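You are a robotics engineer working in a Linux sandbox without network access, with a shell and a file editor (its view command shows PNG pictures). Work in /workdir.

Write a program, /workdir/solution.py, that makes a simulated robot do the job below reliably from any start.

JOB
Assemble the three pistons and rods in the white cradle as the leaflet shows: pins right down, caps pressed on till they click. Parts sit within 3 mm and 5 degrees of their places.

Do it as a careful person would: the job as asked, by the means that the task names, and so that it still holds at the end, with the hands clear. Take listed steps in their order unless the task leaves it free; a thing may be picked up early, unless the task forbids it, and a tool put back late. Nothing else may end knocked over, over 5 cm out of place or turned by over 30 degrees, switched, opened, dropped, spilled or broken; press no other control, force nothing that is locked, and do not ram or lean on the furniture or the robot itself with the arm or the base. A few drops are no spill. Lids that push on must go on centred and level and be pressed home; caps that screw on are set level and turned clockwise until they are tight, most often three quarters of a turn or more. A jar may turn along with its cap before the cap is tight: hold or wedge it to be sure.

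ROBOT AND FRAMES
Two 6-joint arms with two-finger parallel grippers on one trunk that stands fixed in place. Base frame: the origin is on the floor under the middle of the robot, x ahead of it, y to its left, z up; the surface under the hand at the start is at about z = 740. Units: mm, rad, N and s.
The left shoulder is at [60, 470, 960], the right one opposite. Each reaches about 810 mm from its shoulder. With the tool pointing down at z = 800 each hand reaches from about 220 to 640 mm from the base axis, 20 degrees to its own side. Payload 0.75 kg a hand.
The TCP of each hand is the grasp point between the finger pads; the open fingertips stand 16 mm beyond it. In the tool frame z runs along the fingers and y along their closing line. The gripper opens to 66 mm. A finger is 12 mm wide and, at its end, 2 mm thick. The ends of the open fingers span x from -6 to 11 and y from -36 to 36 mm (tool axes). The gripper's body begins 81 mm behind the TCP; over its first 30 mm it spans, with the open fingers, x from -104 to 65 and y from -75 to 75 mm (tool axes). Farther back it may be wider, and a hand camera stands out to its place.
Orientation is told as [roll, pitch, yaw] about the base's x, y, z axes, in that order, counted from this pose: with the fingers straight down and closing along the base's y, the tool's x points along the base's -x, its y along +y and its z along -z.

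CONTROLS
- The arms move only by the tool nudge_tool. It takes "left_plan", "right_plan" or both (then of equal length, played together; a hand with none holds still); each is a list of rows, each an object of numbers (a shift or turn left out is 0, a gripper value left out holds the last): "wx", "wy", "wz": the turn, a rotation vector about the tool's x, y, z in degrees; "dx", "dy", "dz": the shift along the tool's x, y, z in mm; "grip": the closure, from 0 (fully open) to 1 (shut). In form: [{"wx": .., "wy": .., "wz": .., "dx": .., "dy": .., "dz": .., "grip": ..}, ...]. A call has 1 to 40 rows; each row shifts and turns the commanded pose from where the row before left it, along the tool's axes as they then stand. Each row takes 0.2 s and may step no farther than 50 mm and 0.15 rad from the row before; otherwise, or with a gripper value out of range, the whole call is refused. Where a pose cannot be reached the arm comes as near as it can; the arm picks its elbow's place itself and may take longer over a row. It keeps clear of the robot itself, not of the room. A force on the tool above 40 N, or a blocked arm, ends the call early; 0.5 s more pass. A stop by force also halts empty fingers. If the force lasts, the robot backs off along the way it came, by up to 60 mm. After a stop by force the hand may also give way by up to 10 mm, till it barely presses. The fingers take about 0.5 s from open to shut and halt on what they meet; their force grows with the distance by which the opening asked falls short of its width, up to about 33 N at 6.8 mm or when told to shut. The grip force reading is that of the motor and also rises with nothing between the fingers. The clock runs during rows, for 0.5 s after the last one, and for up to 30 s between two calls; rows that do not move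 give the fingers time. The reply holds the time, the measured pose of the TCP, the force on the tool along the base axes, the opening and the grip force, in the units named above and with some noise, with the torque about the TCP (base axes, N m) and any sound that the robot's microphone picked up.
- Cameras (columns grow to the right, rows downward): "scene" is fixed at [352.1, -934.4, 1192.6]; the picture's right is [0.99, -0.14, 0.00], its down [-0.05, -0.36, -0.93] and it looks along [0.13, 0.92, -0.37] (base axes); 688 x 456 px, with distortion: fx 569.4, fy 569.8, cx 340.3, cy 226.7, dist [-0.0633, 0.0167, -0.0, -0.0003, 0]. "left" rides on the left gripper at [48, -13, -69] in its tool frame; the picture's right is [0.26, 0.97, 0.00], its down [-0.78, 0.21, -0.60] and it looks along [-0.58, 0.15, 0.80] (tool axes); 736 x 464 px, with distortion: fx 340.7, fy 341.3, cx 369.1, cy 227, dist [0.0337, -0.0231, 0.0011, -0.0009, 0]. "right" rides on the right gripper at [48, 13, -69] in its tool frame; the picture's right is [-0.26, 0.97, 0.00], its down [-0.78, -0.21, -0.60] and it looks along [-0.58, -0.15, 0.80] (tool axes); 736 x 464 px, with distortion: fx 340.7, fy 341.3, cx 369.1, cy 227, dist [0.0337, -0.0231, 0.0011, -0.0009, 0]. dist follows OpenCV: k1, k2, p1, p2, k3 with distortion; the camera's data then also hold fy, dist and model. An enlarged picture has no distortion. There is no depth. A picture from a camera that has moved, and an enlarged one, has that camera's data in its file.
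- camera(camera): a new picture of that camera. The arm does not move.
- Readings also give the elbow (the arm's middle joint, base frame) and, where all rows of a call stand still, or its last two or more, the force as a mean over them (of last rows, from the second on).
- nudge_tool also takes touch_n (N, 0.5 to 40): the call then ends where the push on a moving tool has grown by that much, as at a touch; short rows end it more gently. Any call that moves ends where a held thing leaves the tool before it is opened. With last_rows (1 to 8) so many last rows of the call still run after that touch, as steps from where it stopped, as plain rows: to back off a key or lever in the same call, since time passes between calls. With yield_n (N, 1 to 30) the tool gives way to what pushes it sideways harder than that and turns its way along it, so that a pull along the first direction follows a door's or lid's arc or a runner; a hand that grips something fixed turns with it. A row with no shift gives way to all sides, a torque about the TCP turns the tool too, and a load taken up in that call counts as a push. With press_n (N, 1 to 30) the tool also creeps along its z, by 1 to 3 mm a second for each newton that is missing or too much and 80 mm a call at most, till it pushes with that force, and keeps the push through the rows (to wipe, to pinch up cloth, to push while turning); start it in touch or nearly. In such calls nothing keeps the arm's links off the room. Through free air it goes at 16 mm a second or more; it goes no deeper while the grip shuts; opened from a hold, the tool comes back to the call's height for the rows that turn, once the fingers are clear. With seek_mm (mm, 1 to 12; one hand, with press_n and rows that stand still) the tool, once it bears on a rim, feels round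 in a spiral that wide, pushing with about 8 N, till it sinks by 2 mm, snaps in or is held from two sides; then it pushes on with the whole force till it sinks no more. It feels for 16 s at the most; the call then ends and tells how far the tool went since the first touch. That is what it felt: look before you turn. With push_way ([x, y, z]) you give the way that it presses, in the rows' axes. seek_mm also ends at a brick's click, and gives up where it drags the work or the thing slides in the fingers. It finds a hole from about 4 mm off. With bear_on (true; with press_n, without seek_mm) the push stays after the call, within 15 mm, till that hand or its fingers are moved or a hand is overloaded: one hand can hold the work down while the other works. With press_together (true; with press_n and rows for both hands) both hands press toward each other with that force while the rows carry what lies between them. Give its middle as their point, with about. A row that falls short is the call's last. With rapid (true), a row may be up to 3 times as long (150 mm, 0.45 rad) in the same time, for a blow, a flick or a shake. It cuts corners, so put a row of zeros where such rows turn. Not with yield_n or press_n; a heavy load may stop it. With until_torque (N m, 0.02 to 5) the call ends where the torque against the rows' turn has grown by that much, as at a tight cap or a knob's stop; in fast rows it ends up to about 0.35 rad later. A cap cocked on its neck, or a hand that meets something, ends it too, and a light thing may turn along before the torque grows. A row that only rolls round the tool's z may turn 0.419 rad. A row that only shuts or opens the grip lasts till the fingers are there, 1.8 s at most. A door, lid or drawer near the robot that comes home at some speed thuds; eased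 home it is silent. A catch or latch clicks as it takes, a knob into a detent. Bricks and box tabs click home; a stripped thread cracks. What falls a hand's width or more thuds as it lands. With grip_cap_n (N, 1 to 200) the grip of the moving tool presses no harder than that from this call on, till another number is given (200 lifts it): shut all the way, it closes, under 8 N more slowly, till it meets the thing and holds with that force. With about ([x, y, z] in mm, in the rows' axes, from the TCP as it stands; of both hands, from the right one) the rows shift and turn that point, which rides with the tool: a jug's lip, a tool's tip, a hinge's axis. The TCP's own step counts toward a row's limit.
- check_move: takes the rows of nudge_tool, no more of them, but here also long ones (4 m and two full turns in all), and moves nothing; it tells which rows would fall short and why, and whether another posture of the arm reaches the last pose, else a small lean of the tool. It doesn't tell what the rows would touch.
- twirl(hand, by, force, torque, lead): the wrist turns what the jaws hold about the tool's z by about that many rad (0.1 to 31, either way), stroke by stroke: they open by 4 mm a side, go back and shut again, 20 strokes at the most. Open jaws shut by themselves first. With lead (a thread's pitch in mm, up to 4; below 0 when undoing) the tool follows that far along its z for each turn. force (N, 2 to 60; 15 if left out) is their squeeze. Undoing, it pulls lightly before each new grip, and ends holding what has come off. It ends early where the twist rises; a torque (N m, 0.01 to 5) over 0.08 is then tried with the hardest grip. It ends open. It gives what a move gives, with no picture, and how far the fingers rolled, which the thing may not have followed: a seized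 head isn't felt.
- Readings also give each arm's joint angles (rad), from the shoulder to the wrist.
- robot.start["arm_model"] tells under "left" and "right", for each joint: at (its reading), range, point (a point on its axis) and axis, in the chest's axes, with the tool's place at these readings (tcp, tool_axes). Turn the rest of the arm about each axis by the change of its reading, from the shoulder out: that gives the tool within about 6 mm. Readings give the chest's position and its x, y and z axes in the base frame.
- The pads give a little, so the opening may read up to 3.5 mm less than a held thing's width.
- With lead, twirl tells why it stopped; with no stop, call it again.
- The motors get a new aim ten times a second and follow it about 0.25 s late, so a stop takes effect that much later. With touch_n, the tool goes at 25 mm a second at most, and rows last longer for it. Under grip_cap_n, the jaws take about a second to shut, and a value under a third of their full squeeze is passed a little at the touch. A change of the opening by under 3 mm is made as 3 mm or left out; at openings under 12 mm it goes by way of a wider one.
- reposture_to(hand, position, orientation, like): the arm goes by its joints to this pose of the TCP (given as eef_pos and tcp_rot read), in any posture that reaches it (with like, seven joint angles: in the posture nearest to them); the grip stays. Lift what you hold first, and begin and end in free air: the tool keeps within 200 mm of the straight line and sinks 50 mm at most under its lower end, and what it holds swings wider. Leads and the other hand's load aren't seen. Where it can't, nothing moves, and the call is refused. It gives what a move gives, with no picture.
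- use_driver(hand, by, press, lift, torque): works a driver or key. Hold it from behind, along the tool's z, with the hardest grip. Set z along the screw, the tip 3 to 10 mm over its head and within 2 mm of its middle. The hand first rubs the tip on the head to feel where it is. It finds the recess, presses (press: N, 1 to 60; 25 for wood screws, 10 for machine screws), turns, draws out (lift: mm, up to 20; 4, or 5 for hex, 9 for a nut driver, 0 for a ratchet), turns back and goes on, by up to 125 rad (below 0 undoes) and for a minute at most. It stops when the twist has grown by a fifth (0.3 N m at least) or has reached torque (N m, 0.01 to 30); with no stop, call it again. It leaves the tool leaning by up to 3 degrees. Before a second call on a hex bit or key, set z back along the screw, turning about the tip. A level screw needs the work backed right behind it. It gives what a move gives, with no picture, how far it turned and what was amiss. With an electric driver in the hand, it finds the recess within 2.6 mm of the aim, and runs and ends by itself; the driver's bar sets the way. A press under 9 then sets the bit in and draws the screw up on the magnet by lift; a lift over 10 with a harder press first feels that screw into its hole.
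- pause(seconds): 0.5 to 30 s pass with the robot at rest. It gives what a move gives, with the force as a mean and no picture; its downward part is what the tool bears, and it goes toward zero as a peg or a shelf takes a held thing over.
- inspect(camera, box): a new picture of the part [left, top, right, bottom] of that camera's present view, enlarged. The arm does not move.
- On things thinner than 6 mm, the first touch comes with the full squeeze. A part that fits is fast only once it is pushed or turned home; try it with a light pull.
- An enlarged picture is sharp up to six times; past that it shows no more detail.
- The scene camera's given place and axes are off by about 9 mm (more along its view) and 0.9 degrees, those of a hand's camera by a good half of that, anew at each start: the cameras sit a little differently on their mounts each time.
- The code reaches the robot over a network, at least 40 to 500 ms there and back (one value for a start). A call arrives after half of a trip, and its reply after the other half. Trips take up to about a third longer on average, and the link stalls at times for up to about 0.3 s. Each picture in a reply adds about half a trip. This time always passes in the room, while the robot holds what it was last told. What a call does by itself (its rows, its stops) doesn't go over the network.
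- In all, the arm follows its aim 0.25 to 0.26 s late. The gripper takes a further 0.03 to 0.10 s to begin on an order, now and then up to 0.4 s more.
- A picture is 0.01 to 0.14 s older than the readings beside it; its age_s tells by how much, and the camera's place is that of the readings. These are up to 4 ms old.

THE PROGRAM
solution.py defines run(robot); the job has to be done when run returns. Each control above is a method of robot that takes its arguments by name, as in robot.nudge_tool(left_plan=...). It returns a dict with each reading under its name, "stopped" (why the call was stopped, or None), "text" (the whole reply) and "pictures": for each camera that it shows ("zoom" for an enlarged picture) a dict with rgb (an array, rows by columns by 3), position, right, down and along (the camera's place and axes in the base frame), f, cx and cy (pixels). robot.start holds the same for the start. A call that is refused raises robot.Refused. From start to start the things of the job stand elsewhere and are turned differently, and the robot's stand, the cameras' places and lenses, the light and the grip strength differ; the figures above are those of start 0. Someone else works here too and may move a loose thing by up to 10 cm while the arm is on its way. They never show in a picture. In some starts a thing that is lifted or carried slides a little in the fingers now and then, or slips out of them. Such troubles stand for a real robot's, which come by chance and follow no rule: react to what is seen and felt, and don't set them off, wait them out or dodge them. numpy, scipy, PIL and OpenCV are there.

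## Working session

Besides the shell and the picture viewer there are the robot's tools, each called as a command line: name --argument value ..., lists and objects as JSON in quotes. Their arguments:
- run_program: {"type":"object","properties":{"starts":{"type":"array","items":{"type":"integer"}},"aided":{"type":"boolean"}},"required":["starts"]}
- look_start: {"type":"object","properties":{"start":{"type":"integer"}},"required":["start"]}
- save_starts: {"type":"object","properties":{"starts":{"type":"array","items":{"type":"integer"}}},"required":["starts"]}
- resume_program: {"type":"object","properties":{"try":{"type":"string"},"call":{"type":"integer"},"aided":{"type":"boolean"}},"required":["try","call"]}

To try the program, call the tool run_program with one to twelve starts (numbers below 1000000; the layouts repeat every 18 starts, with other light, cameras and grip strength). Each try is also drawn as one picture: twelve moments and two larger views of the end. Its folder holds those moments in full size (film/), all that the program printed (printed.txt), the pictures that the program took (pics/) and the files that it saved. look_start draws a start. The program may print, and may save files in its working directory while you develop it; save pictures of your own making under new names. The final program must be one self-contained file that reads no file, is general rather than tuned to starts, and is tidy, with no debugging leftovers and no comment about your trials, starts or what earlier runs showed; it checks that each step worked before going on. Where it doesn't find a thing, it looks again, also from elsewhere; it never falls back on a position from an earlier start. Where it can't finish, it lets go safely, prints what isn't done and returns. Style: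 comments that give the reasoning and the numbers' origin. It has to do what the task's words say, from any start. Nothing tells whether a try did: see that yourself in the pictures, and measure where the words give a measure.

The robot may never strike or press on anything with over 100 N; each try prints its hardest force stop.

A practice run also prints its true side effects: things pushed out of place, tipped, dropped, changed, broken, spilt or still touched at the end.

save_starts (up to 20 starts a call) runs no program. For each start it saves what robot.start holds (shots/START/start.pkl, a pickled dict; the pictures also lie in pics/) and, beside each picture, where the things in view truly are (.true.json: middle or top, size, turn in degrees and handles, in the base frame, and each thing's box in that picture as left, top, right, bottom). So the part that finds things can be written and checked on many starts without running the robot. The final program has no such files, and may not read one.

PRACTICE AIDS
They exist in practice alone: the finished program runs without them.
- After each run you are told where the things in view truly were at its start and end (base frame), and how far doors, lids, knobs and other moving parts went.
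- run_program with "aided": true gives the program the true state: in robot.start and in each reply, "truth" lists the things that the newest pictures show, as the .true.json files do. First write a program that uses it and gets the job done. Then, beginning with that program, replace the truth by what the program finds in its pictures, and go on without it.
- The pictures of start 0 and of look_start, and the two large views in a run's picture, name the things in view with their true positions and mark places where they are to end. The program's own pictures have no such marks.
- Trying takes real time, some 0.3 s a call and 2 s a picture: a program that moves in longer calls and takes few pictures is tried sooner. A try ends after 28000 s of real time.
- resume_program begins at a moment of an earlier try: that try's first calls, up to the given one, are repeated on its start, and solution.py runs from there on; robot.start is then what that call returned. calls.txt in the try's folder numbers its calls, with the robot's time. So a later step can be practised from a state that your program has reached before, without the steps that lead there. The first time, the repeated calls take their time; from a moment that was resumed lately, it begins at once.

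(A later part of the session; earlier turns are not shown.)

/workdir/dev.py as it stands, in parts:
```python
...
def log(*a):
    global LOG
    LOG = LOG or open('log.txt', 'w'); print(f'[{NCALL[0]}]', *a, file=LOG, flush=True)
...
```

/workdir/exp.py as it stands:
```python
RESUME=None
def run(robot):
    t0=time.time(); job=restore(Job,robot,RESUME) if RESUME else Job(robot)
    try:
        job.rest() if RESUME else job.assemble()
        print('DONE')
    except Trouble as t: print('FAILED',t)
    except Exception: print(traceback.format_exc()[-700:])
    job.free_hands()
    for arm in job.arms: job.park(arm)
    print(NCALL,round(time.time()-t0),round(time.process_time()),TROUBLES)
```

run_program --starts '[1,6,11,2]'

```text
start 1: the program ran to its end; ended at 1553 s after 995 calls; force stops 0; side effects: none; picture: runs/034_start1/film.png
truly, at the start (base frame, mm): piston middle [609.0, 351.0, 779.0], turned -89.0 degrees; connecting rod middle [646.0, -235.0, 748.0], turned -85.0 degrees; gudgeon pin middle [476.0, 286.0, 763.0], turned -89.0 degrees; piston middle [611.0, 261.0, 779.0], turned -89.0 degrees; connecting rod middle [598.0, -333.0, 748.0], turned -97.0 degrees; gudgeon pin middle [477.0, 238.0, 763.0], turned -89.0 degrees; piston middle [613.0, 171.0, 779.0], turned -89.0 degrees; connecting rod middle [584.0, -414.0, 748.0], turned -89.0 degrees; gudgeon pin middle [479.0, 190.0, 763.0], turned -89.0 degrees; big-end cap middle [453.0, -233.0, 748.0], turned -110.0 degrees; big-end cap middle [529.0, -244.0, 748.0], turned -100.0 degrees; big-end cap middle [374.0, -412.0, 748.0], turned -72.0 degrees
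truly, at the end (base frame, mm): piston middle [641.0, -127.0, 779.0], turned -89.0 degrees; connecting rod middle [575.0, 50.0, 778.0], turned -88.0 degrees; gudgeon pin middle [634.0, -39.0, 780.0], turned 171.0 degrees; piston middle [637.0, 51.0, 779.0], turned -89.0 degrees; connecting rod middle [580.0, -129.0, 778.0], turned -88.0 degrees; gudgeon pin middle [638.0, -127.0, 780.0], turned 33.0 degrees; piston middle [638.0, -39.0, 779.0], turned -88.0 degrees; connecting rod middle [576.0, -40.0, 778.0], turned -89.0 degrees; gudgeon pin middle [632.0, 51.0, 780.0], turned -144.0 degrees; big-end cap middle [516.0, 48.0, 779.0], turned -88.0 degrees; big-end cap middle [521.0, -130.0, 779.0], turned -88.0 degrees; big-end cap middle [517.0, -42.0, 779.0], turned -89.0 degrees
DONE
[995] 1750 42 ['435 the fingers did not close on the pin as they should', '532 the pin did not go into its hole', '573 the pin did not go into its hole', '613 the pin did not go into its hole', '657 the pin did not go into its hole']

start 6: the program ran to its end; ended at 558 s after 313 calls; force stops 0; side effects: none; picture: runs/034_start6/film.png
truly, at the start (base frame, mm): piston middle [576.0, 402.0, 779.0], turned -84.0 degrees; connecting rod middle [643.0, -179.0, 748.0], turned -81.0 degrees; gudgeon pin middle [450.0, 326.0, 763.0], turned -84.0 degrees; piston middle [586.0, 312.0, 779.0], turned -84.0 degrees; connecting rod middle [676.0, -282.0, 748.0], turned -79.0 degrees; gudgeon pin middle [455.0, 278.0, 763.0], turned -84.0 degrees; piston middle [595.0, 223.0, 779.0], turned -84.0 degrees; connecting rod middle [698.0, -376.0, 748.0], turned -82.0 degrees; gudgeon pin middle [460.0, 230.0, 763.0], turned -84.0 degrees; big-end cap middle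 [440.0, -172.0, 748.0], turned -56.0 degrees; big-end cap middle [504.0, -207.0, 748.0], turned -63.0 degrees; big-end cap middle [397.0, -329.0, 748.0], turned -44.0 degrees
truly, at the end (base frame, mm): piston middle [651.0, -71.0, 790.0], turned -82.0 degrees; connecting rod middle [643.0, -179.0, 748.0], turned -81.0 degrees; gudgeon pin middle [450.0, 326.0, 763.0], turned -84.0 degrees; piston middle [628.0, 106.0, 779.0], turned -85.0 degrees; connecting rod middle [676.0, -282.0, 748.0], turned -79.0 degrees; gudgeon pin middle [455.0, 278.0, 763.0], turned -84.0 degrees; piston middle [637.0, 16.0, 779.0], turned -82.0 degrees; connecting rod middle [698.0, -376.0, 748.0], turned -82.0 degrees; gudgeon pin middle [460.0, 230.0, 763.0], turned -84.0 degrees; big-end cap middle [440.0, -172.0, 748.0], turned -56.0 degrees; big-end cap middle [504.0, -207.0, 748.0], turned -63.0 degrees; big-end cap middle [397.0, -329.0, 748.0], turned -44.0 degrees
FAILED the piston for lane -1 could not be put in its place
[313] 520 18 []

start 11: the program ran to its end; ended at 551 s after 427 calls; force stops 0; side effects: none; picture: runs/034_start11/film.png
truly, at the start (base frame, mm): piston middle [627.0, 345.0, 779.0], turned -90.0 degrees; connecting rod middle [674.0, -246.0, 748.0], turned -80.0 degrees; gudgeon pin middle [492.0, 285.0, 763.0], turned -90.0 degrees; piston middle [626.0, 255.0, 779.0], turned -90.0 degrees; connecting rod middle [595.0, -347.0, 748.0], turned -87.0 degrees; gudgeon pin middle [492.0, 237.0, 763.0], turned -90.0 degrees; piston middle [625.0, 165.0, 779.0], turned -90.0 degrees; connecting rod middle [583.0, -432.0, 748.0], turned -87.0 degrees; gudgeon pin middle [491.0, 189.0, 763.0], turned -90.0 degrees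; big-end cap middle [411.0, -244.0, 748.0], turned -78.0 degrees; big-end cap middle [418.0, -360.0, 748.0], turned -67.0 degrees; big-end cap middle [468.0, -465.0, 748.0], turned -71.0 degrees
truly, at the end (base frame, mm): piston middle [642.0, -134.0, 779.0], turned -89.0 degrees; connecting rod middle [582.0, 45.0, 778.0], turned -91.0 degrees; gudgeon pin middle [492.0, 285.0, 763.0], turned -90.0 degrees; piston middle [645.0, 44.0, 779.0], turned -90.0 degrees; connecting rod middle [579.0, -133.0, 778.0], turned -90.0 degrees; gudgeon pin middle [492.0, 237.0, 763.0], turned -90.0 degrees; piston middle [644.0, -44.0, 779.0], turned -92.0 degrees; connecting rod middle [590.0, -433.0, 748.0], turned -87.0 degrees; gudgeon pin middle [491.0, 189.0, 763.0], turned -90.0 degrees; big-end cap middle [411.0, -244.0, 748.0], turned -78.0 degrees; big-end cap middle [418.0, -360.0, 748.0], turned -67.0 degrees; big-end cap middle [468.0, -465.0, 748.0], turned -71.0 degrees
FAILED the rod for lane 0 could not be put in its place
[427] 581 22 ['422 the right arm was stopped: stopped in row 8 (right hand): th', '426 no hand can take the rod where it lies', '426 no hand can take the rod where it lies', '426 no hand can take the rod where it lies', '426 no hand can take the rod where it lies', '426 no hand can take the rod where it lies', '426 no hand can take the rod where it lies', '426 no hand can take the rod where it lies', '426 no hand can take the rod where it lies', '426 no hand can take the rod where it lies', '426 no hand can take the rod where it lies', '426 no hand can take the rod where it lies']

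start 2: the program ran to its end; ended at 730 s after 526 calls; force stops 0; side effects: none; picture: runs/034_start2/film.png
truly, at the start (base frame, mm): piston middle [603.0, 352.0, 779.0], turned -88.0 degrees; connecting rod middle [605.0, -254.0, 748.0], turned -88.0 degrees; gudgeon pin middle [472.0, 286.0, 763.0], turned -88.0 degrees; piston middle [607.0, 262.0, 779.0], turned -88.0 degrees; connecting rod middle [659.0, -333.0, 748.0], turned -79.0 degrees; gudgeon pin middle [473.0, 238.0, 763.0], turned -88.0 degrees; piston middle [610.0, 172.0, 779.0], turned -88.0 degrees; connecting rod middle [696.0, -438.0, 748.0], turned -106.0 degrees; gudgeon pin middle [475.0, 190.0, 763.0], turned -88.0 degrees; big-end cap middle [430.0, -273.0, 748.0], turned -82.0 degrees; big-end cap middle [376.0, -311.0, 748.0], turned -72.0 degrees; big-end cap middle [546.0, -431.0, 748.0], turned -92.0 degrees
truly, at the end (base frame, mm): piston middle [641.0, -127.0, 779.0], turned -88.0 degrees; connecting rod middle [572.0, 52.0, 778.0], turned -88.0 degrees; gudgeon pin middle [472.0, 286.0, 763.0], turned -88.0 degrees; piston middle [634.0, 54.0, 779.0], turned -89.0 degrees; connecting rod middle [578.0, -129.0, 778.0], turned -89.0 degrees; gudgeon pin middle [473.0, 238.0, 763.0], turned -88.0 degrees; piston middle [638.0, -36.0, 779.0], turned -88.0 degrees; connecting rod middle [577.0, -38.0, 778.0], turned -88.0 degrees; gudgeon pin middle [475.0, 190.0, 763.0], turned -76.0 degrees; big-end cap middle [430.0, -273.0, 748.0], turned -82.0 degrees; big-end cap middle [376.0, -311.0, 748.0], turned -72.0 degrees; big-end cap middle [546.0, -431.0, 748.0], turned -92.0 degrees
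FAILED the pin for lane 1 could not be put in its place
[526] 728 23 ['426 the fingers did not close on the pin as they should', '435 the fingers did not close on the pin as they should', '444 the fingers did not close on the pin as they should', '453 the fingers did not close on the pin as they should', '462 the fingers did not close on the pin as they should', '470 the fingers did not close on the pin as they should', '478 the fingers did not close on the pin as they should', '487 the fingers did not close on the pin as they should', '496 the fingers did not close on the pin as they should', '506 the fingers did not close on the pin as they should', '516 the fingers did not close on the pin as they should', '525 the fingers did not close on the pin as they should']
```

```bash
cd /workdir && cat > lg.sh <<'E'
#!/bin/bash
# lg.sh RUN FROM TO [pattern to leave out]
awk -v a=$2 -v b=$3 '{n=substr($1,2)+0; if(n>=a&&n<=b) print}' /workdir/runs/$1/log.txt | grep -v "${4:- rec \|look cradle\|checkp}" | sed 's/ sd .*//; s/  */ /g' | cut -c1-${W:-170}
E
chmod +x lg.sh
./lg.sh 034_start2 418 444 'creep\|cradle'; echo; ./lg.sh 034_start1 500 535; grep -h 'shut 1[0-7]\|shut 1[0-7]' runs/034_start1/log.txt
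```

```text
[424] at grasp [ 0.34 0.25 -0.38] [-0.16 0.02 -0.54 -0.1 0.39 0.18]
[425] shut 0.0 [-2.18 -1.06 1.36 0.15 0.16 0.1 ]
[426] TROUBLE the fingers did not close on the pin as they should
[426] sits pin 1 [-150.73 139.65 -6.02 -4.87 4.85 -0. ]
[426] plan pin 1 1.06 left x 4 z 10 lean 60 roll 0 [22.7 91. 56.7] [0. 0. 0.]
[428] look pin share 0.64 shown 166 [468.9 187.9 773.7] [-0.1 6.8 44.1] moved [ 1.12 0.53 0.29 -0.13 -0.03 0.16]
[428] look pin share 0.64 shown 165 [468.4 187.4 774.5] [-0. 13.7 44.2] moved [ 0.29 0.46 0.97 -0.12 6.9 0.27]
[428] look pin share 0.59 shown 168 [468.6 187.6 773.7] [-0.9 6.7 37.4] moved [ 0.69 0.45 0.3 -0.14 -0.01 -6.49]
[428] look pin share 0.64 shown 166 [468.7 187.8 773.9] [-0.1 6.8 44.1] moved [ 0.88 0.51 0.45 -0.11 -0.03 0.17]
[428] look pin share 0.57 shown 167 [468.5 187.5 773.3] [ 0.2 -0.1 43.8] moved [ 0.61 0.49 -0.16 0.16 -6.88 -0.15]
[433] at grasp [ 0.59 -0.63 -0.43] [-0.49 0.84 -0.21 -0.12 0.47 -0.04]
[434] shut 0.0 [-1.91 0.02 1.39 -0.02 0.41 -0.18]
[435] TROUBLE the fingers did not close on the pin as they should
[435] sits pin 1 [-150.23 140.81 -5.87 -4.94 4.75 -0. ]
[435] plan pin 1 1.06 left x 4 z 10 lean 60 roll 0 [22.7 91. 56.7] [0. 0. 0.]
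[437] look pin share 0.59 shown 166 [469.3 187.5 773.2] [-0.2 6.7 44.3] moved [ 0.02 -0.62 -0.49 -0.13 -0.04 0.17]
[437] look pin share 0.65 shown 165 [470.1 188.3 773.3] [-0.2 13.6 44.2] moved [ 1.21 -0.57 -0.26 -0.12 6.84 0.07]
[437] look pin share 0.60 shown 166 [469.4 187.6 773. ] [-0.2 6.7 44.3] moved [ 0.28 -0.6 -0.61 -0.15 -0.05 0.15]
[437] look pin share 0.58 shown 166 [469.6 187.8 772.9] [ 0.6 6.7 51.3] moved [ 0.47 -0.62 -0.69 -0.16 -0.06 7.15]
[437] look pin share 0.60 shown 167 [469.5 187.7 773. ] [-1. 6.7 37.4] moved [ 0.34 -0.65 -0.63 -0.11 -0.05 -6.68]
[442] at grasp [ 0.53 -0.39 -0.63] [-0.5 0.6 -0.49 -0.09 0.43 0.27]
[443] shut 0.0 [-2.15 -0.85 1.42 0.23 0.32 0.18]
[444] TROUBLE the fingers did not close on the pin as they should
[444] sits pin 1 [-148.98 141.17 -6.27 -9.73 9.63 -0. ]
[444] plan pin 1 1.06 left x 4 z 10 lean 60 roll 0 [22.7 91. 56.7] [0. 0. 0.]

[501] look pin share 0.94 shown 301 [460.2 -47.3 787.3] [ -0.2 0.2 -73.4] moved [ 0.64 -0.3 -0.12 -0.3 -0.15 0.27]
[504] creep [ 1.67 0.85 -2.05] [ 3.04 1.83 -4.03] -0.2
[505] creep [ 1.37 0.99 -1.98] [ 2.07 -0.13 -2.12] -0.2
[506] creep [ 1.45 -0. -1.48] [ 1.36 -0.43 -0.02] -0.3
[507] creep [ 0.95 -0. -0. ] [-0.56 -0.15 0.18] -0.9
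[507] at grasp [-0.28 -0.5 0.18] [ 0.32 0.44 0.35 0.15 -0.34 0.14]
[508] shut 13.6 [ 0.65 0.24 0.49 0.34 -0.27 0.18]
[511] look pin share 0.90 shown 248 [459. -47.1 823.2] [ -1.8 -0.2 -72.8] moved [-0.32 -0.3 0.19 -1.25 0.01 0.25]
[511] hold [ 9.2 -0.3 19.3] [ 178.5 -35. -179.4]
[516] look pin share 0.87 shown 249 [ 635.6 -132.8 833.4] [ 0.4 -0.5 -178.6] moved [ 0.04 0.06 -0.06 0.38 -0.08 0.23]
[516] look piston share 0.92 shown 1055 [ 615.7 -134.7 778.5] [ 0.6 -0.1 2.6] moved [ 1.78 -0.35 -0.01 -0.01 0.14 0.01]
[516] hold [ 9.2 -0.3 19.4] [ 178.9 -35. -179.9]
[518] creep [ 0. -0. -2.23] [ 2.27 -1.9 -6. ] 0.9
[519] creep [ 1.18 -1.24 -3.77] [ 3.28 -0.82 0.25] -0.3
[520] creep [ 2.3 -0.58 0. ] [ 0.7 -0.69 0.05] -0.1
[523] look pin share 0.86 shown 372 [ 636.9 -133.2 823.3] [ -0.2 -0.4 -178.6] moved [-0.02 -0.29 0.7 -0. -0.02 0.1 ]
[523] look piston share 0.92 shown 1556 [ 615.6 -134.7 778.5] [ 0.6 -0. 2.6] moved [-0.12 0.06 -0.03 -0. 0.02 -0.01]
[523] hold [ 9.2 -0.3 19.5] [179. -35.1 180. ]
[523] pin [-0.8 0.51 25.65] [ 636.9 -133.5 822.5] [ -0.2 -0.4 -178.5]
[524] creep [ 0. -0. -2.08] [ 0.48 -0.56 -2.97] 0.8
[525] creep [ 0. -0. -2.08] [-0.59 -1.28 -2.35] 2.3
[526] creep [-0. -0.9 -1.65] [-0.98 -1.39 -1.59] 3.3
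[527] creep [-0. -0.97 -1.11] [-1.6 -0.06 -0.67] 3.4
[527] pin [ 1.35 0.87 22.17] [ 638.9 -133.2 819. ] [ -0.3 -0.2 -178.4]
[528] creep [-0. -0. -2.69] [ -2.67 -0.2 -24.09] 2.7
[529] creep [-0. -0. -5.29] [ -3.1 0.33 -21.09] 5.0
[530] creep [-0. 0. -4.98] [ -4.42 0.64 -20.75] 9.7
[531] creep [-3.53 0. -7.33] [ -5.52 0.92 -20.54] 17.1
[531] pin [ 5.22 2.01 18.54] [ 642.2 -132.3 815.4] [ -0.9 1.6 -178.1]
[532] TROUBLE the pin did not go into its hole
[535] creep [ 0. -0. -2.13] [ 2.81 -0.59 -6.11] -0.4
[443] shut 13.3 [ 0.1  -0.21  0.14  0.34  0.3  -0.04]
[482] shut 13.6 [-1.13 -0.44  0.75  0.25  0.22 -0.28]
[508] shut 13.6 [ 0.65  0.24  0.49  0.34 -0.27  0.18]
[551] shut 13.6 [ 0.39 -0.64 -1.12 -0.23 -0.09 -0.09]
[592] shut 13.6 [ 1.04 -0.39  0.39 -0.12 -0.15 -0.28]
[636] shut 13.6 [-0.43 -0.75  0.27 -0.07 -0.1   0.28]
[678] shut 13.6 [ 0.58 -0.19  0.03 -0.39 -0.12 -0.19]
[717] shut 13.6 [ 0.78 -0.68  0.19 -0.07 -0.21  0.2 ]
[743] shut 13.6 [ 1.22  0.1   1.8  -0.33  0.62  0.54]
```

```bash
cd /workdir && grep 'rec pin' runs/034_start2/log.txt | cut -c1-150; ./lg.sh 034_start2 410 418 'creep\|cradle'; R=runs/034_start2; ls $R | grep 'rec_pin\|o041' | tr '\n' ' '; ./lg.sh 034_start1 560 700 | grep 'creep\|\] pin\|TROUB' | awk '/\] pin/{p=1} /TROUB/{print;p=0} p' | cut -c1-100
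```

```text
[61] rec pin [479. 233. 755.] area 65 share 0.80 shown 162 cover 1.00 merit 0.80 [466.7 236.3 762.8] [ 0.   0.1 -1.2]
[62] rec pin [481. 182. 755.] area 58 share 0.78 shown 162 cover 1.00 merit 0.78 [468.3 188.7 762.8] [ 0.1  0.  -1.3]
[63] rec pin [478. 286. 755.] area 75 share 0.81 shown 162 cover 1.00 merit 0.81 [465.2 284.  762.8] [-0.   0.  -1.3]
[412] look rod share 0.76 shown 1565 [523.9 -41.8 776.2] [-179.7 0.1 2.4] moved [-0.31 2.02 0.26 0.13 0. -0.99]
[412] look piston share 0.81 shown 500 [606.2 -39. 777.8] [0.3 0.4 2. ] moved [ 0.49 0.53 0.09 -0.01 0.01 -0.01]
[412] sits rod 0 [ 0.95 0.74 -0.26 0.13 -0. 0.32]
[412] checkpoint rod0
[412] sits pin 1 [-150.75 141.53 -16.75 -0.12 -0.06 -0. ]
[412] plan pin 1 1.06 left x 4 z 10 lean 60 roll 0 [22.7 91. 56.7] [0. 0. 0.]
[416] look pin share 0.55 shown 168 [468.6 187.1 762.1] [ 0.2 -0.1 43.7] moved [-0.81 -1.36 -0.74 0.13 -0.03 0.05]
[416] look pin share 0.67 shown 164 [468.4 186.8 773.5] [ 0. 6.8 44. ] moved [-1.24 -1.44 10.73 -0.08 6.83 0.29]
o0061_rec_pin_80_0.jpg o0062_rec_pin_78_0.jpg o0063_rec_pin_81_0.jpg o0412_look_0.jpg o0412_look_1.jpg o0412_look_2.jpg o0416_look_0.jpg o0416_lookb_0.jpg [565] pin [-0.51 -2.03 25.63] [ 637.5 -134.8 822.7] [ 0.6 -0.3 -178.8]
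[566] creep [ 0.74 0.75 -2.07] [ 1.46 1.43 -1.84] 0.2
[567] creep [ 1.02 1. -1.29] [-1.7 1.44 -0.95] 0.2
[568] creep [-0. 1.01 -0. ] [-2.1 -0.8 -0.55] -0.6
[568] pin [ 1.4 1.75 22.05] [ 639.3 -131. 819.1] [ 0.5 -0.1 -178.6]
[569] creep [-0. -0. -2.67] [ -1.77 -0.78 -22.44] 1.0
[570] creep [-0. -0. -3.74] [ -2.62 -0.83 -21.58] 4.0
[571] creep [-0. -0. -5.54] [ -3.89 -0.46 -21.46] 9.5
[572] creep [-2.72 -0. -8.1 ] [ -7.43 0.29 -21.15] 17.7
[572] pin [ 6.53 3.55 19.15] [ 643.9 -129.4 816.2] [ -0.1 1.5 -178.8]
[573] TROUBLE the pin did not go into its hole
[606] pin [-0.62 0.5 26.24] [ 637.4 -132. 823.5] [ 0.2 -0.2 -179. ]
[607] creep [ 0. -0. -2.37] [-0.27 -0.91 -3.52] 1.1
[608] creep [-0. -0. -2.46] [-0.75 -0.99 -2.13] 2.2
[609] creep [-0. -0. -1.49] [-0.55 -0.84 0.09] 1.4
[609] pin [ 0.05 1.01 21.41] [ 638.1 -131.5 818.7] [ 0.1 -0.2 -179. ]
[610] creep [-0. -0. -2.93] [ -1.75 -1.68 -22.87] 2.4
[611] creep [-0. -0. -5.31] [ -3.36 -1.93 -21.52] 6.4
[612] creep [-3.01 -6.96 -6.88] [ -4.95 -1.38 -20.8 ] 12.9
[612] pin [ 3.55 3.72 18.8 ] [ 641. -129. 816.1] [ -0.4 1.4 -178. ]
[613] TROUBLE the pin did not go into its hole
[649] pin [ 0.35 0.28 25.57] [ 638.6 -132.3 822.3] [ 0.1 -0.5 -179. ]
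[650] creep [-0. -0. -2.04] [-0.73 -0.1 -3.67] 1.7
[651] creep [-0. -0. -2.57] [-1.48 -0.23 -1.81] 2.4
[652] creep [-0. -0. -1.27] [-2.11 -0.54 -0.48] 2.5
[652] pin [ 1.54 1.54 21.98] [ 639.7 -131.1 818.7] [ -0. -0.3 -179. ]
[653] creep [-0. -0. -2.66] [ -2.14 -0.42 -22.28] 1.0
[654] creep [-0. -0. -3.62] [ -2.49 -0.49 -21.14] 3.5
[655] creep [-0. -0. -5.15] [ -3.83 0.62 -21.11] 8.7
[656] creep [-2.66 0.92 -7.79] [ -6.1 1.83 -20.93] 16.6
[656] pin [ 6.18 1.54 18.93] [ 643.8 -131.2 815.6] [ -0.4 1.5 -178.8]
[657] TROUBLE the pin did not go into its hole
[690] pin [-0.95 -1.14 26.69] [ 637. -133.6 823.6] [ 0.6 -0.6 -178.9]
[691] creep [ 0. 0. -2.59] [ 1.15 0.28 -2.94] 0.2
[692] creep [ 0.8 0. -2.06] [ 1.25 0.07 -0.8 ] 0.4
[693] creep [ 0.88 0. -0. ] [ 0.36 0.28 -0.83] 0.4
[693] pin [-0.17 -0.42 22.33] [ 637.8 -132.9 819.3] [ 0.6 -0.7 -178.7]
[694] creep [ 0. 0. -2.7] [ 0.51 -0.03 -21.8 ] 0.2
[695] creep [ 0. -0. -2.88] [ -0.2 -0.1 -18.48] -0.3
[696] creep [-0. -0. -2.26] [ -1.54 0.04 -19.44] 2.9
[697] creep [-0. -0. -5.93] [ -2.03 0.28 -17.27] 6.7
[698] creep [-0. 0. -6.45] [ -1.72 0.35 -10.35] 6.2
[699] creep [-0. 0. -2.24] [ -1.88 0.42 -10.08] 8.2
[700] creep [-0. 0. -4.67] [-2.38 0.49 -6.79] 9.6
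```

```bash
cd /workdir && ./lg.sh 034_start6 60 320 'creep\|cradle\| rec \|checkp\|at grasp\|shut' | cut -c1-130 | awk '!/look/ || !seen[$1]++' | head -90
```

```text
[67] sits piston 0 [-22.2 210.13 0.17 0.08 -0.03 0.24]
[67] plan piston 0 0.24 left x 41 z -3 lean 24 roll 0 spun [-157.2 0. 47.3] [ -0. -14.7 0. ]
[69] look piston share 0.72 shown 1041 [567.2 224.5 778.9] [ 0.2 -0. 6.7] moved [ 1.85 -0.16 0.36 0.09 -0.01 0.04]
[76] look piston share 0.79 shown 836 [567.7 224.3 816. ] [0.4 0.2 6.6] moved [-0.3 -0.21 -0.77 0.26 -0.22 -0.08]
[76] hold [30.8 0.3 11.4] [179.7 -23.8 0.2]
[79] look piston share 0.82 shown 1700 [451.9 -0.8 813.2] [ -1.3 -14.5 5.8] moved [-0.4 0.96 -0.57 -1.21 0.13 -0.26]
[79] hold [30.8 -0.3 11.1] [-179. -23.9 -0.1]
[89] lowered [ 2.08 -1.27 0.81 -1.06 -1.25 -0.28]
[94] look piston share 0.79 shown 2059 [455.8 -0.6 788.5] [ -0. -15.1 5.7] moved [ 1.62 -1.32 0.09 -0.18 -0.35 -0.67]
[94] sits piston 0 [-156.34 -0.85 9.13 -0.08 -15.05 -0.73]
[94] plan piston 0 0.3 left x 9 z -2 lean 53 roll-15 [ 0.6 0. 49.7] [0. 0. 0.]
[98] look piston share 0.65 shown 2055 [455.6 -0.5 789.4] [ 0.1 -15.2 6.4] moved [-0.97 0.24 1. 0.17 -0.1 0.52]
[106] look piston share 0.83 shown 477 [456.8 -2.2 826.1] [ -0.1 -14.4 6.2] moved [ 0.38 -0.27 -0.17 0.23 0.3 -0.19]
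[106] hold [-0.8 3.1 10.8] [-156.1 49.8 -161.2]
[109] look piston share 0.86 shown 954 [614.5 18.7 813.5] [-0.1 0.1 6.1] moved [ 0.93 -0.49 1.69 -0.5 0.33 -0.51]
[109] hold [-1. 3. 10.8] [-156.4 50.4 -160.9]
[113] over [ 0.91 0.35 13.37 0.21 0.49 -0.36]
[117] down 5 [ 0.57 0.45 2.71 0.52 0.68 -0.36]
[122] look piston share 0.69 shown 1816 [610.4 16.7 778.8] [0.7 0.2 7.4] moved [-0.33 -0.98 -0.04 0.48 0.24 0.74]
[122] sits piston 0 [-0.33 -0.98 -0.04 0.48 0.24 0.74]
[122] sits piston 1 [-21.75 210.79 -1.85 -0.36 0.12 -0.18]
[122] plan piston 1 0.81 left x 27 z -2 lean 28 roll 0 spun [ 0.6 90. 37.7] [0. 0. 0.]
[125] look piston share 0.74 shown 1013 [555.3 314.3 778.5] [-0.1 0.3 6.5] moved [ 0.15 0.36 0.06 -0.03 0.25 0.12]
[135] look piston share 0.77 shown 935 [557.1 316.8 815.4] [ 1. -0.1 6.8] moved [ 1.1 -0.39 -0.23 1.18 -0.05 0.3 ]
[135] hold [15.6 0.5 9.5] [178.7 -27.9 0.3]
[138] look piston share 0.73 shown 1856 [598. 107.4 806.7] [1.5 0.6 6.4] moved [-0. -0.82 -0.2 0.7 -0. 0.05]
[138] hold [15.5 0.6 9.6] [177.8 -28. 0.8]
[142] over [ 0.69 0.43 12.19 0.18 0.39 -0.2 ]
[147] down -1 [ 1. 0.03 -0.67 0.09 0.37 -0.37]
[151] look piston share 0.80 shown 1948 [601. 108.9 779.5] [-0. 0.3 5.5] moved [ 0.18 0.99 0.01 -0.38 0.35 -0.95]
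[151] sits piston 1 [ 0.18 0.99 0.01 -0.38 0.35 -0.95]
[151] sits piston -1 [-21.46 479.8 -2.13 -0.34 0.02 -0.26]
[151] plan piston -1 0.6 left x 45 z -7 lean 16 roll 0 [-157.2 -0. 47.3] [ 0. -14.7 0. ]
[154] look piston share 0.85 shown 995 [543.8 404. 778.4] [-0.4 0.3 6.4] moved [-1.04 0.88 -0.07 -0.43 0.25 -0.01]
[161] look piston share 0.84 shown 914 [544.4 404.7 814.1] [-0.9 0.1 5.7] moved [ 0.24 0.02 -0.14 -0.51 -0.5 -0.36]
[161] hold [44.9 0.2 10.2] [ 179.5 15.5 -179.8]
[163] look piston share 0.85 shown 928 [453. -2. 813.8] [ 1.1 -14.5 6.6] moved [ 0.15 -0.23 0.17 0.92 -0.03 0.49]
[163] hold [44.8 0.2 10.2] [-179.5 15.5 180. ]
[173] lowered [ 2.71 -2.58 0.04 -0.65 -0.68 -0.18]
[177] look piston share 0.65 shown 2146 [452.9 -1.6 787.6] [ -0.3 -14.1 6.3] moved [-1.92 -1.57 0.04 -0.76 0.54 -0.23]
[177] sits piston -1 [-156.13 87.7 12.18 -0.65 -14.33 -0.23]
[177] plan piston -1 0.92 right x 36 z -4 lean 56 roll 0 [ 0.6 -90. 41.7] [0. 0. 0.]
[181] look piston share 0.73 shown 1591 [456.8 -0.4 788.4] [ 0. -14.3 6.3] moved [-0.79 1.6 -1.44 0.18 0.05 0.03]
[188] look piston share 0.93 shown 429 [458.8 0.1 822.9] [ 0. -15.4 7.5] moved [ 0.85 -0.04 -0.77 0.28 -1.57 0.54]
[188] hold [26. -0.2 8.9] [-179.5 54.4 179.9]
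[191] look piston share 0.92 shown 867 [624.9 -73.7 809.1] [ 0.3 -0.2 4.3] moved [ 0.58 1.01 0.16 0.2 -0.2 -1.84]
[191] hold [25.8 0.2 8.7] [-179.2 54.3 -178. ]
[202] over [ 1.82 2.04 13.64 0.33 -0.12 1.29]
[205] down -1 [ 3.32 1.92 9.17 0.14 -0.84 1.63]
[210] look piston share 0.24 shown 1739 [622.4 -73. 777.1] [-0.5 -1.3 6.6] moved [ 0.07 -0.72 0.39 -0.7 -1.45 0.16]
```

```bash
cd /workdir && W=250 ./lg.sh 034_start11 408 427 'creep\|cradle\| rec \|checkp' | head -16; grep 'sits piston\|over\|down' runs/034_start{1,2,11}/log.txt | grep -v '\[ *-*[0-9][0-9][0-9]*\.[0-9]* .*\]\s*$' | cut -d: -f2 | cut -c1-100; grep -h 'sits piston' runs/034_start11/log.txt
```

```text
[412] look rod share 0.83 shown 1306 [ 535. -130.3 775.6] [-0. 0. 0.5] moved [-0.19 -0.63 -0.23 -0.08 0.14 0.47]
[412] look piston share 0.76 shown 2650 [ 619.4 -130.7 777.3] [-0.6 -0.6 1. ] moved [ 0.47 0.01 0.13 0.06 -0.07 -0.09]
[412] sits rod -1 [-1.11 0.94 -0.48 -0.08 0.14 0.52]
[412] sits rod 0 [ 2.52 -384.36 -27.7 -0. 0.33 3.18]
[412] plan rod 0 0.62 right x 42 z -2 lean 20 roll 0 [-137.2 0. 36.4] [0. 0. 0.]
[414] look rod share 0.78 shown 675 [ 540.6 -431.3 746.8] [ 0.1 -0. 3. ] moved [ 0.99 -1.8 -1.25 0.05 -0.15 -0.17]
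[419] at grasp [ 0.2 -0.57 -0.19] [ 0.04 0.6 -0.22 0.19 0.21 0.43]
[420] shut 18.7 [-1.08 0.37 -0.05 0.12 -0.08 0.23]
[421] TEXT ['stopped in row 8 (right hand): the held thing left the tool; the commanded pose is now the measured one']
[422] TROUBLE the right arm was stopped: stopped in row 8 (right hand): the held thing left the tool; the commanded pose is now the measured one
[426] sits rod 0 [ 9.73 -388.75 -32.55 -0.27 0.08 2.98]
[426] TROUBLE no hand can take the rod where it lies
[426] sits rod 0 [ 9.73 -388.75 -32.55 -0.27 0.08 2.98]
[426] TROUBLE no hand can take the rod where it lies
[426] sits rod 0 [ 9.73 -388.75 -32.55 -0.27 0.08 2.98]
[426] TROUBLE no hand can take the rod where it lies
[117] over [ 0.89  2.3  10.49 -0.39  0.68  0.78]
[123] down -1 [1.18 2.2  0.98 0.03 0.41 0.89]
[128] sits piston 0 [-0.9   0.09  0.03  0.19  0.18  0.33]
[177] over [ 0.57  0.02 13.11 -0.35 -0.08 -0.11]
[184] down -1 [ 0.88 -3.45  2.51 -0.69 -0.37 -0.99]
[189] sits piston 1 [-0.16 -1.21  0.16  0.91  0.4   0.52]
[239] over [0.46 2.38 9.65 0.08 0.92 1.06]
[244] down -1 [1.41 2.9  2.48 0.49 0.82 1.45]
[249] sits piston -1 [ 0.3  -0.91 -0.35  0.48 -0.09  1.29]
[113] over [ 1.16 -0.08 13.26 -0.01  0.15 -0.02]
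[124] down -1 [ 1.07  1.16  0.02 -0.11  0.02  0.05]
[128] sits piston 0 [0.27 0.9  0.11 0.12 0.31 0.  ]
[153] over [ 1.29 -1.24 12.88 -0.3   0.39 -0.08]
[156] down -1 [ 2.75 -4.49 13.98 -0.47 -0.54 -0.48]
[161] sits piston 1 [ 0.31  1.13  0.43 -0.61  0.52 -0.73]
[212] over [ 0.32  1.8  10.95 -0.12  0.4   0.91]
[219] down -1 [ 1.35  1.78  1.17 -0.07  0.38  1.39]
[224] sits piston -1 [ 1.    0.43 -2.37  0.25 -1.61  0.21]
[249] over [0.52 0.62 8.81 0.2  0.71 0.16]
[259] down -1 [ 0.48  0.81 -0.66  0.16  0.78  0.33]
[264] sits piston -1 [ 0.3   0.27 -0.31 -0.23 -0.39 -0.07]
[135] over [-0.42  0.45  7.89  0.07  0.2   1.29]
[140] down -1 [-0.71  1.29  1.33  0.14  0.36  1.38]
[145] sits piston 0 [-0.14  1.93  0.92 -0.82  1.26 -1.74]
[194] over [ 0.78 -0.63 13.14 -0.18  0.19  0.03]
[204] down -1 [ 1.08 -1.05  0.63 -0.02 -0.44  0.58]
[209] sits piston 1 [ 0.17 -0.72 -0.22  0.2  -0.47 -0.21]
[261] over [-0.54  2.22  9.42  0.19  0.47  1.12]
[265] down -1 [-0.6   2.3   2.18  0.36  0.56  1.63]
[270] sits piston -1 [-0.98 -0.1  -0.13 -0.68 -0.44  1.13]
[80] sits piston 0 [-20.87 210.02   1.2    0.05  -0.19   0.38]
[109] sits piston 0 [-157.23   -1.25    8.74    0.61  -15.4    -0.57]
[145] sits piston 0 [-0.14  1.93  0.92 -0.82  1.26 -1.74]
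[145] sits piston 1 [-20.67 205.77  -0.54  -0.02  -0.     0.14]
[175] sits piston 1 [-157.66  -88.25    8.79    1.39  -15.33   -0.11]
[209] sits piston 1 [ 0.17 -0.72 -0.22  0.2  -0.47 -0.21]
[209] sits piston -1 [-20.65 480.28   0.94  -0.04  -0.06   0.13]
[235] sits piston -1 [-156.82   89.04   10.66   -0.27  -14.24   -1.24]
[270] sits piston -1 [-0.98 -0.1  -0.13 -0.68 -0.44  1.13]
```

```bash
cd /workdir && wc -l sol/*.py dev.py exp.py && cat sol/a_geometry.py sol/c_models.py
```

```text
  143 sol/a_geometry.py
  123 sol/b_shapes.py
   93 sol/c_models.py
  241 sol/d_vision.py
  236 sol/e_arm.py
  215 sol/f_cell.py
   59 sol/g_kinds.py
  145 sol/h_eyes.py
  171 sol/i_hands.py
  237 sol/j_job.py
   67 dev.py
   11 exp.py
 1741 total
import itertools

import cv2
import numpy as np
from scipy.linalg import block_diag
from scipy.spatial.transform import Rotation

# ------------------------------------------------------------------------------------------------ poses
# A pose is a 4 x 4 matrix; a twist is a shift (mm) and a rotation vector (rad) in a pose's own axes.

DOWN = np.diag([-1.0, 1.0, -1.0])       # the tool's axes at roll = pitch = yaw = 0
TABLE = 740.0


def rotv(v):
    return cv2.Rodrigues(np.array(v, float))[0]


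def logr(R):
    return Rotation.from_matrix(R).as_rotvec()


def rx(a):
    return rotv([a, 0, 0])


def ry(a):
    return rotv([0, a, 0])


def rz(a):
    return rotv([0, 0, a])


def pose(R=None, p=(0, 0, 0)):
    T = np.eye(4)
    if R is not None:
        T[:3, :3] = R
    T[:3, 3] = p
    return T


def shift(x=0.0, y=0.0, z=0.0):
    return pose(None, (x, y, z))


def inv(T):
    return pose(T[:3, :3].T, -T[:3, :3].T @ T[:3, 3])


def apply(T, P):
    return np.asarray(P, float) @ T[:3, :3].T + T[:3, 3]


def twist(x):
    return pose(rotv(x[3:]), x[:3])


def gap(A, B):
    """The twist that takes pose A to pose B."""
    D = inv(A) @ B
    return np.r_[D[:3, 3], logr(D[:3, :3])]


def distance(A, B):
    """Between two poses; a turn counts as a shift at 300 mm from its axis."""
    return np.linalg.norm(gap(A, B) * spread(1, 300))


def adjoint(T):
    """Turns a twist in the axes of T into the same motion in the axes that T is given in."""
    R = T[:3, :3]
    return np.block([[R, np.cross(T[:3, 3], R.T).T], [np.zeros((3, 3)), R]])


def heading(T):
    return np.arctan2(T[1, 0], T[0, 0])


def lean(azimuth, tilt):
    """Tool axes with the fingers tilted from straight down towards an azimuth, the camera on the low side."""
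    return rz(azimuth) @ ry(-tilt) @ DOWN


def spread(mm, rad):
    """Standard deviations of a twist; each of the two may be one number or three."""
    return np.r_[np.broadcast_to(mm, 3), np.broadcast_to(rad, 3)].astype(float)


def lying(T, across, up, tilt, yaw):
    """The covariance, in its own axes, of a pose that is held in height and tilt by what it lies on."""
    R = np.kron(np.eye(2), T[:3, :3])
    return R.T @ np.diag(spread((across, across, up), (tilt, tilt, yaw)) ** 2) @ R


# ------------------------------------------------------------------------------------------------ kinematics
# Lengths and the bend of the upper arm follow from the joints' points in robot.start["arm_model"].
# Joint vectors leave out the third reading, which belongs to no joint.

UPPER, BEND, FORE, HAND = 305.85, 0.19595, 300.0, 199.7
SIDE = {"left": 1, "right": -1}
FLANGE = np.array([[0.0, 0, 1], [0, 1, 0], [-1, 0, 0]])


def shoulder(side):
    return np.array([60.0, 470.0 * side, 960.0])


def chain(side, q):
    """The tool's pose, and each joint's axis and a point on it."""
    waist = rz(-side * q[0])
    elbow = shoulder(side) + waist @ ry(q[1] + BEND)[:, 2] * UPPER
    fore = waist @ ry(q[1] + q[2] - np.pi / 2)
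    wrist = elbow + fore[:, 0] * FORE
    hand = fore @ rx(-side * q[3]) @ ry(q[4])
    axes = np.array([-side * waist[:, 2], waist[:, 1], waist[:, 1], -side * fore[:, 0], hand[:, 1], -side * hand[:, 0]])
    points = np.array([shoulder(side), shoulder(side), elbow, wrist, wrist, wrist])
    return pose(hand @ rx(-side * q[5]) @ FLANGE, wrist + hand[:, 0] * HAND), axes, points


def forward(side, q):
    return chain(side, q)[0]


def jacobian(side, q, point):
    """Shift of a point on the tool and turn of the tool (base axes) for each joint's radian."""
    _, axes, points = chain(side, q)
    return np.c_[np.cross(axes, point - points), axes].T


def backward(side, T):
    """Joint angles for a tool pose, or a stack of them, elbow up; out of reach, the elbow comes out straight."""
    x, y, z = (T[..., :3, 3] - T[..., :3, 2] * HAND - shoulder(side)).T
    azimuth = np.arctan2(y, x)
    elbow = np.arccos(np.clip((x * x + y * y + z * z - UPPER ** 2 - FORE ** 2) / (2 * UPPER * FORE), -1, 1))
    upper = np.arctan2(np.hypot(x, y), z) - np.arctan2(FORE * np.sin(elbow), UPPER + FORE * np.cos(elbow))
    ca, sa, cp, sp = np.cos(azimuth), np.sin(azimuth), np.sin(upper + elbow), -np.cos(upper + elbow)
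    fore = np.array([[cp * ca, cp * sa, -sp], [-sa, ca, 0 * ca], [sp * ca, sp * sa, cp]])
    M = np.einsum("ij...,...jk->ik...", fore, T[..., :3, :3] @ FLANGE.T)
    return np.array([-side * azimuth, upper - BEND, elbow + BEND, -side * np.arctan2(M[1, 0], -M[2, 0]),
                     np.arccos(np.clip(M[0, 0], -1, 1)), -side * np.arctan2(M[0, 1], M[0, 2])]).T


# ------------------------------------------------------------------------------------------------ the things
# All sizes are in mm and were measured in enlarged pictures, by fitting these shapes to them.
# Cradle axes: x along the lanes, 0 where they end at the seats; y = 0 on the middle lane; z = 0 on the table.

PITCH = 90.0        # from lane to lane
LANE = 28.06        # height of a lane's top
AXIS = 37.7         # height of a seated piston's axis
FLAT = 19.8         # from the piston's axis to its flats
BORE = 22.0         # from the piston's skirt end to its pin hole
HALF = 8.3          # half the thickness of rod and cap
SPAN = 105.3        # from the rod's split face to its eye


def seat(foot, stuff):
    """The trough and the end stop that hold a piston, as they stand on the cradle."""
    half = [(36, foot), (36, 28.4), (30.8, 28.4), (21.4, 17.5)]
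    return [prism(half + [(-y, z) for y, z in half[::-1]], 0, 0.3, 33, stuff),
            prism([(53.2, foot), (62.8, foot), (62.8, 31.4), (56, 31.4), (53.2, 26)], 1, -20, 20, stuff)]


def cradle_model():
    lip = prism([(28.46, LANE - 1), (32, LANE - 1), (32, LANE + 3.4), (30.4, LANE + 3.4), (28.46, LANE + 0.5)],
                0, -163.2, -55.5, WHITE)
    lane = [box(-163.2, 0, -32, 32, 7, LANE, WHITE)] + paired([lip]) + seat(7, WHITE)
    bolts = [lathe([(6, 7), (5, 11)], 2, BLACK, (x, 45), 12) for x in (-153.2, 55.9)]
    plate = box(-168.4, 67.2, -134.8, 134.8, 0, 7, GREEN)
    return Model([plate] + lane + paired(moved(lane, (0, PITCH, 0)) + bolts))


def piston_model():
    """x along the axis, from the skirt end to the crown; z up the pin hole, from the clip that stops the pin."""
    wide = np.sqrt(29 ** 2 - FLAT ** 2)
    corners = np.array([(0, -wide), (34.6, -wide), (34.6, wide), (0, wide)]) - (BORE, 0)
    a = np.sort(np.r_[np.linspace(-np.pi, np.pi, 24, endpoint=False) + 0.01, np.arctan2(corners[:, 1], corners[:, 0])])
    way = np.c_[np.cos(a), np.sin(a)]
    rim = way * (np.where(way > 0, corners[2], corners[0]) / way).min(1, keepdims=True) + (BORE, 0)
    hole = way * 8.1 + (BORE, 0)
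    wall = loft([laid(rim, 2, 9.55), laid(rim, 2, FLAT), laid(hole, 2, FLAT), laid(hole, 2, 9.55)], SHINY, True)
    end = np.degrees(np.arcsin(FLAT / 29))
    cheek = prism(np.r_[arc(29, -end, end, 9), [(21, FLAT), (21, -FLAT)]], 0, 0, 34.6, SHINY)
    bands = [34.6] + [37.55 + 4.78 * i + w for i in range(3) for w in (0, 1.4)] + [51.7]
    crown = lathe([(29, x) for x in bands], 0, [SHINY, BLACK] * 3 + [SHINY])
    clip = lathe([(8.1, -FLAT + 0.3), (8.1, -18), (5, -18), (5, -FLAT + 0.3)], 2, IRON, (BORE, 0), 16, True)
    return Model(paired([wall], 2) + paired([cheek]) + [crown, clip])


def half_bearing(boss):
    """Half of the big end with its shell; x from the split face into the metal."""
    end = np.degrees(np.arcsin(boss / 23.4))
    iron = np.r_[[(27.25, 0), (27.25, boss)], arc(23.4, end, 180 - end, 11), [(-27.25, boss), (-27.25, 0)],
                 arc(16.7, 180, 0, 15)]
    shell = np.r_[arc(16.7, 0, 180, 15), arc(15.5, 180, 0, 15)]
    return [prism(iron[:, ::-1], 2, -8.1, 8.1, IRON), prism(shell[:, ::-1], 2, -HALF, HALF, COPPER)]


def rod_model():
    """x from the split face to the eye."""
    shank = prism([(19, -10), (SPAN - 10, -7), (SPAN - 10, 7), (19, 10)], 2, -5.8, 5.8, IRON)
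    eye = lathe([(11.6, -8), (11.6, 8), (8.2, 8), (8.2, -8)], 2, IRON, (SPAN, 0), 24, True)
    stud = lathe([(1.8, -20.8), (2.75, -19.6), (2.75, 1)], 0, IRON, (21.8, 0), 12)
    return Model(half_bearing(13.4) + [shank, eye] + paired([stud]))


def finger_solids(opening):
    """Tool axes. The fingers toe in by 5.6 degrees, so that only their ends are the opening apart."""
    side = np.array([(-0.7, 15.6), (9.1, 15.6), (18, -27.3), (20.1, -37.8), (27.6, -45.6), (30.5, -52), (28, -59),
                     (20, -63), (-20, -63), (-26, -55), (-21.9, -43.9)])
    inner, outer = laid(side, 1, 0.098 * (15.6 - side[:, 1])), laid(side, 1, 2.2 + 0.416 * (15.6 - side[:, 1]))
    outer[:, 1] = np.minimum(outer[:, 1], 25)
    return paired(moved([loft([inner, outer], FINGER), box(-22, 20, 7, 24, -81, -62, FINGER)], (0, opening / 2, 0)))


def hand_model(side, opening):
    """Fingers, rail, motor, the plate on the back, and the camera on its stalk."""
    camera = prism([(65.5, -79.5), (56.5, -67.3), (44.3, -76.5), (53.5, -88.7)], 1, -10, 10, FINGER)
    return Model(finger_solids(opening) + moved([camera, box(0, 55, -5, 5, -95, -85, FINGER)], (0, -14 * side, 0))
                 + [box(-30, 24, -75, 75, -111, -81, FINGER), box(-45, 35, -35, 35, -210, -111, FINGER),
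                    prism([(-30, -111), (-58, -85), (-111, -85), (-111, -124), (-30, -150)], 1, -30, 30, FINGER)])


CRADLE, PISTON, ROD = cradle_model(), piston_model(), rod_model()
CAP = Model(moved(half_bearing(13.1), flip=(-1, 1, 1)))     # x = 0 on the split face, the metal behind it
PIN = Model([lathe([(4, -19), (6.3, -19), (7.5, -17.8), (7.5, 17.8), (6.3, 19), (4, 19)], 2, SHINY, n=24,
                   hollow=True)])
# A piston's or pin's share of its rack, in the part's own axes.
PISTON_RACK = Model(moved(seat(5, BROWN) + [box(-6, 68, -45, 45, -2, 5, BROWN)],
                          (0, 0, -AXIS)))
PIN_RACK = Model([box(-13, 13, -40, 40, -23, -5, BROWN)])
TRUNK = Body(Model([box(-150, 195, -600, 600, 0, 860, FINGER)]), np.eye(4))     # with the 25 mm that the arms keep from it
# The leaflet leans back at about 50 degrees, just behind the cradle.
LEAFLET, LEAFLET_PLACE = Model([box(0, 350, -260, 260, -4, 0, WHITE)]), pose(ry(-0.9), (80, -10, 0))
```

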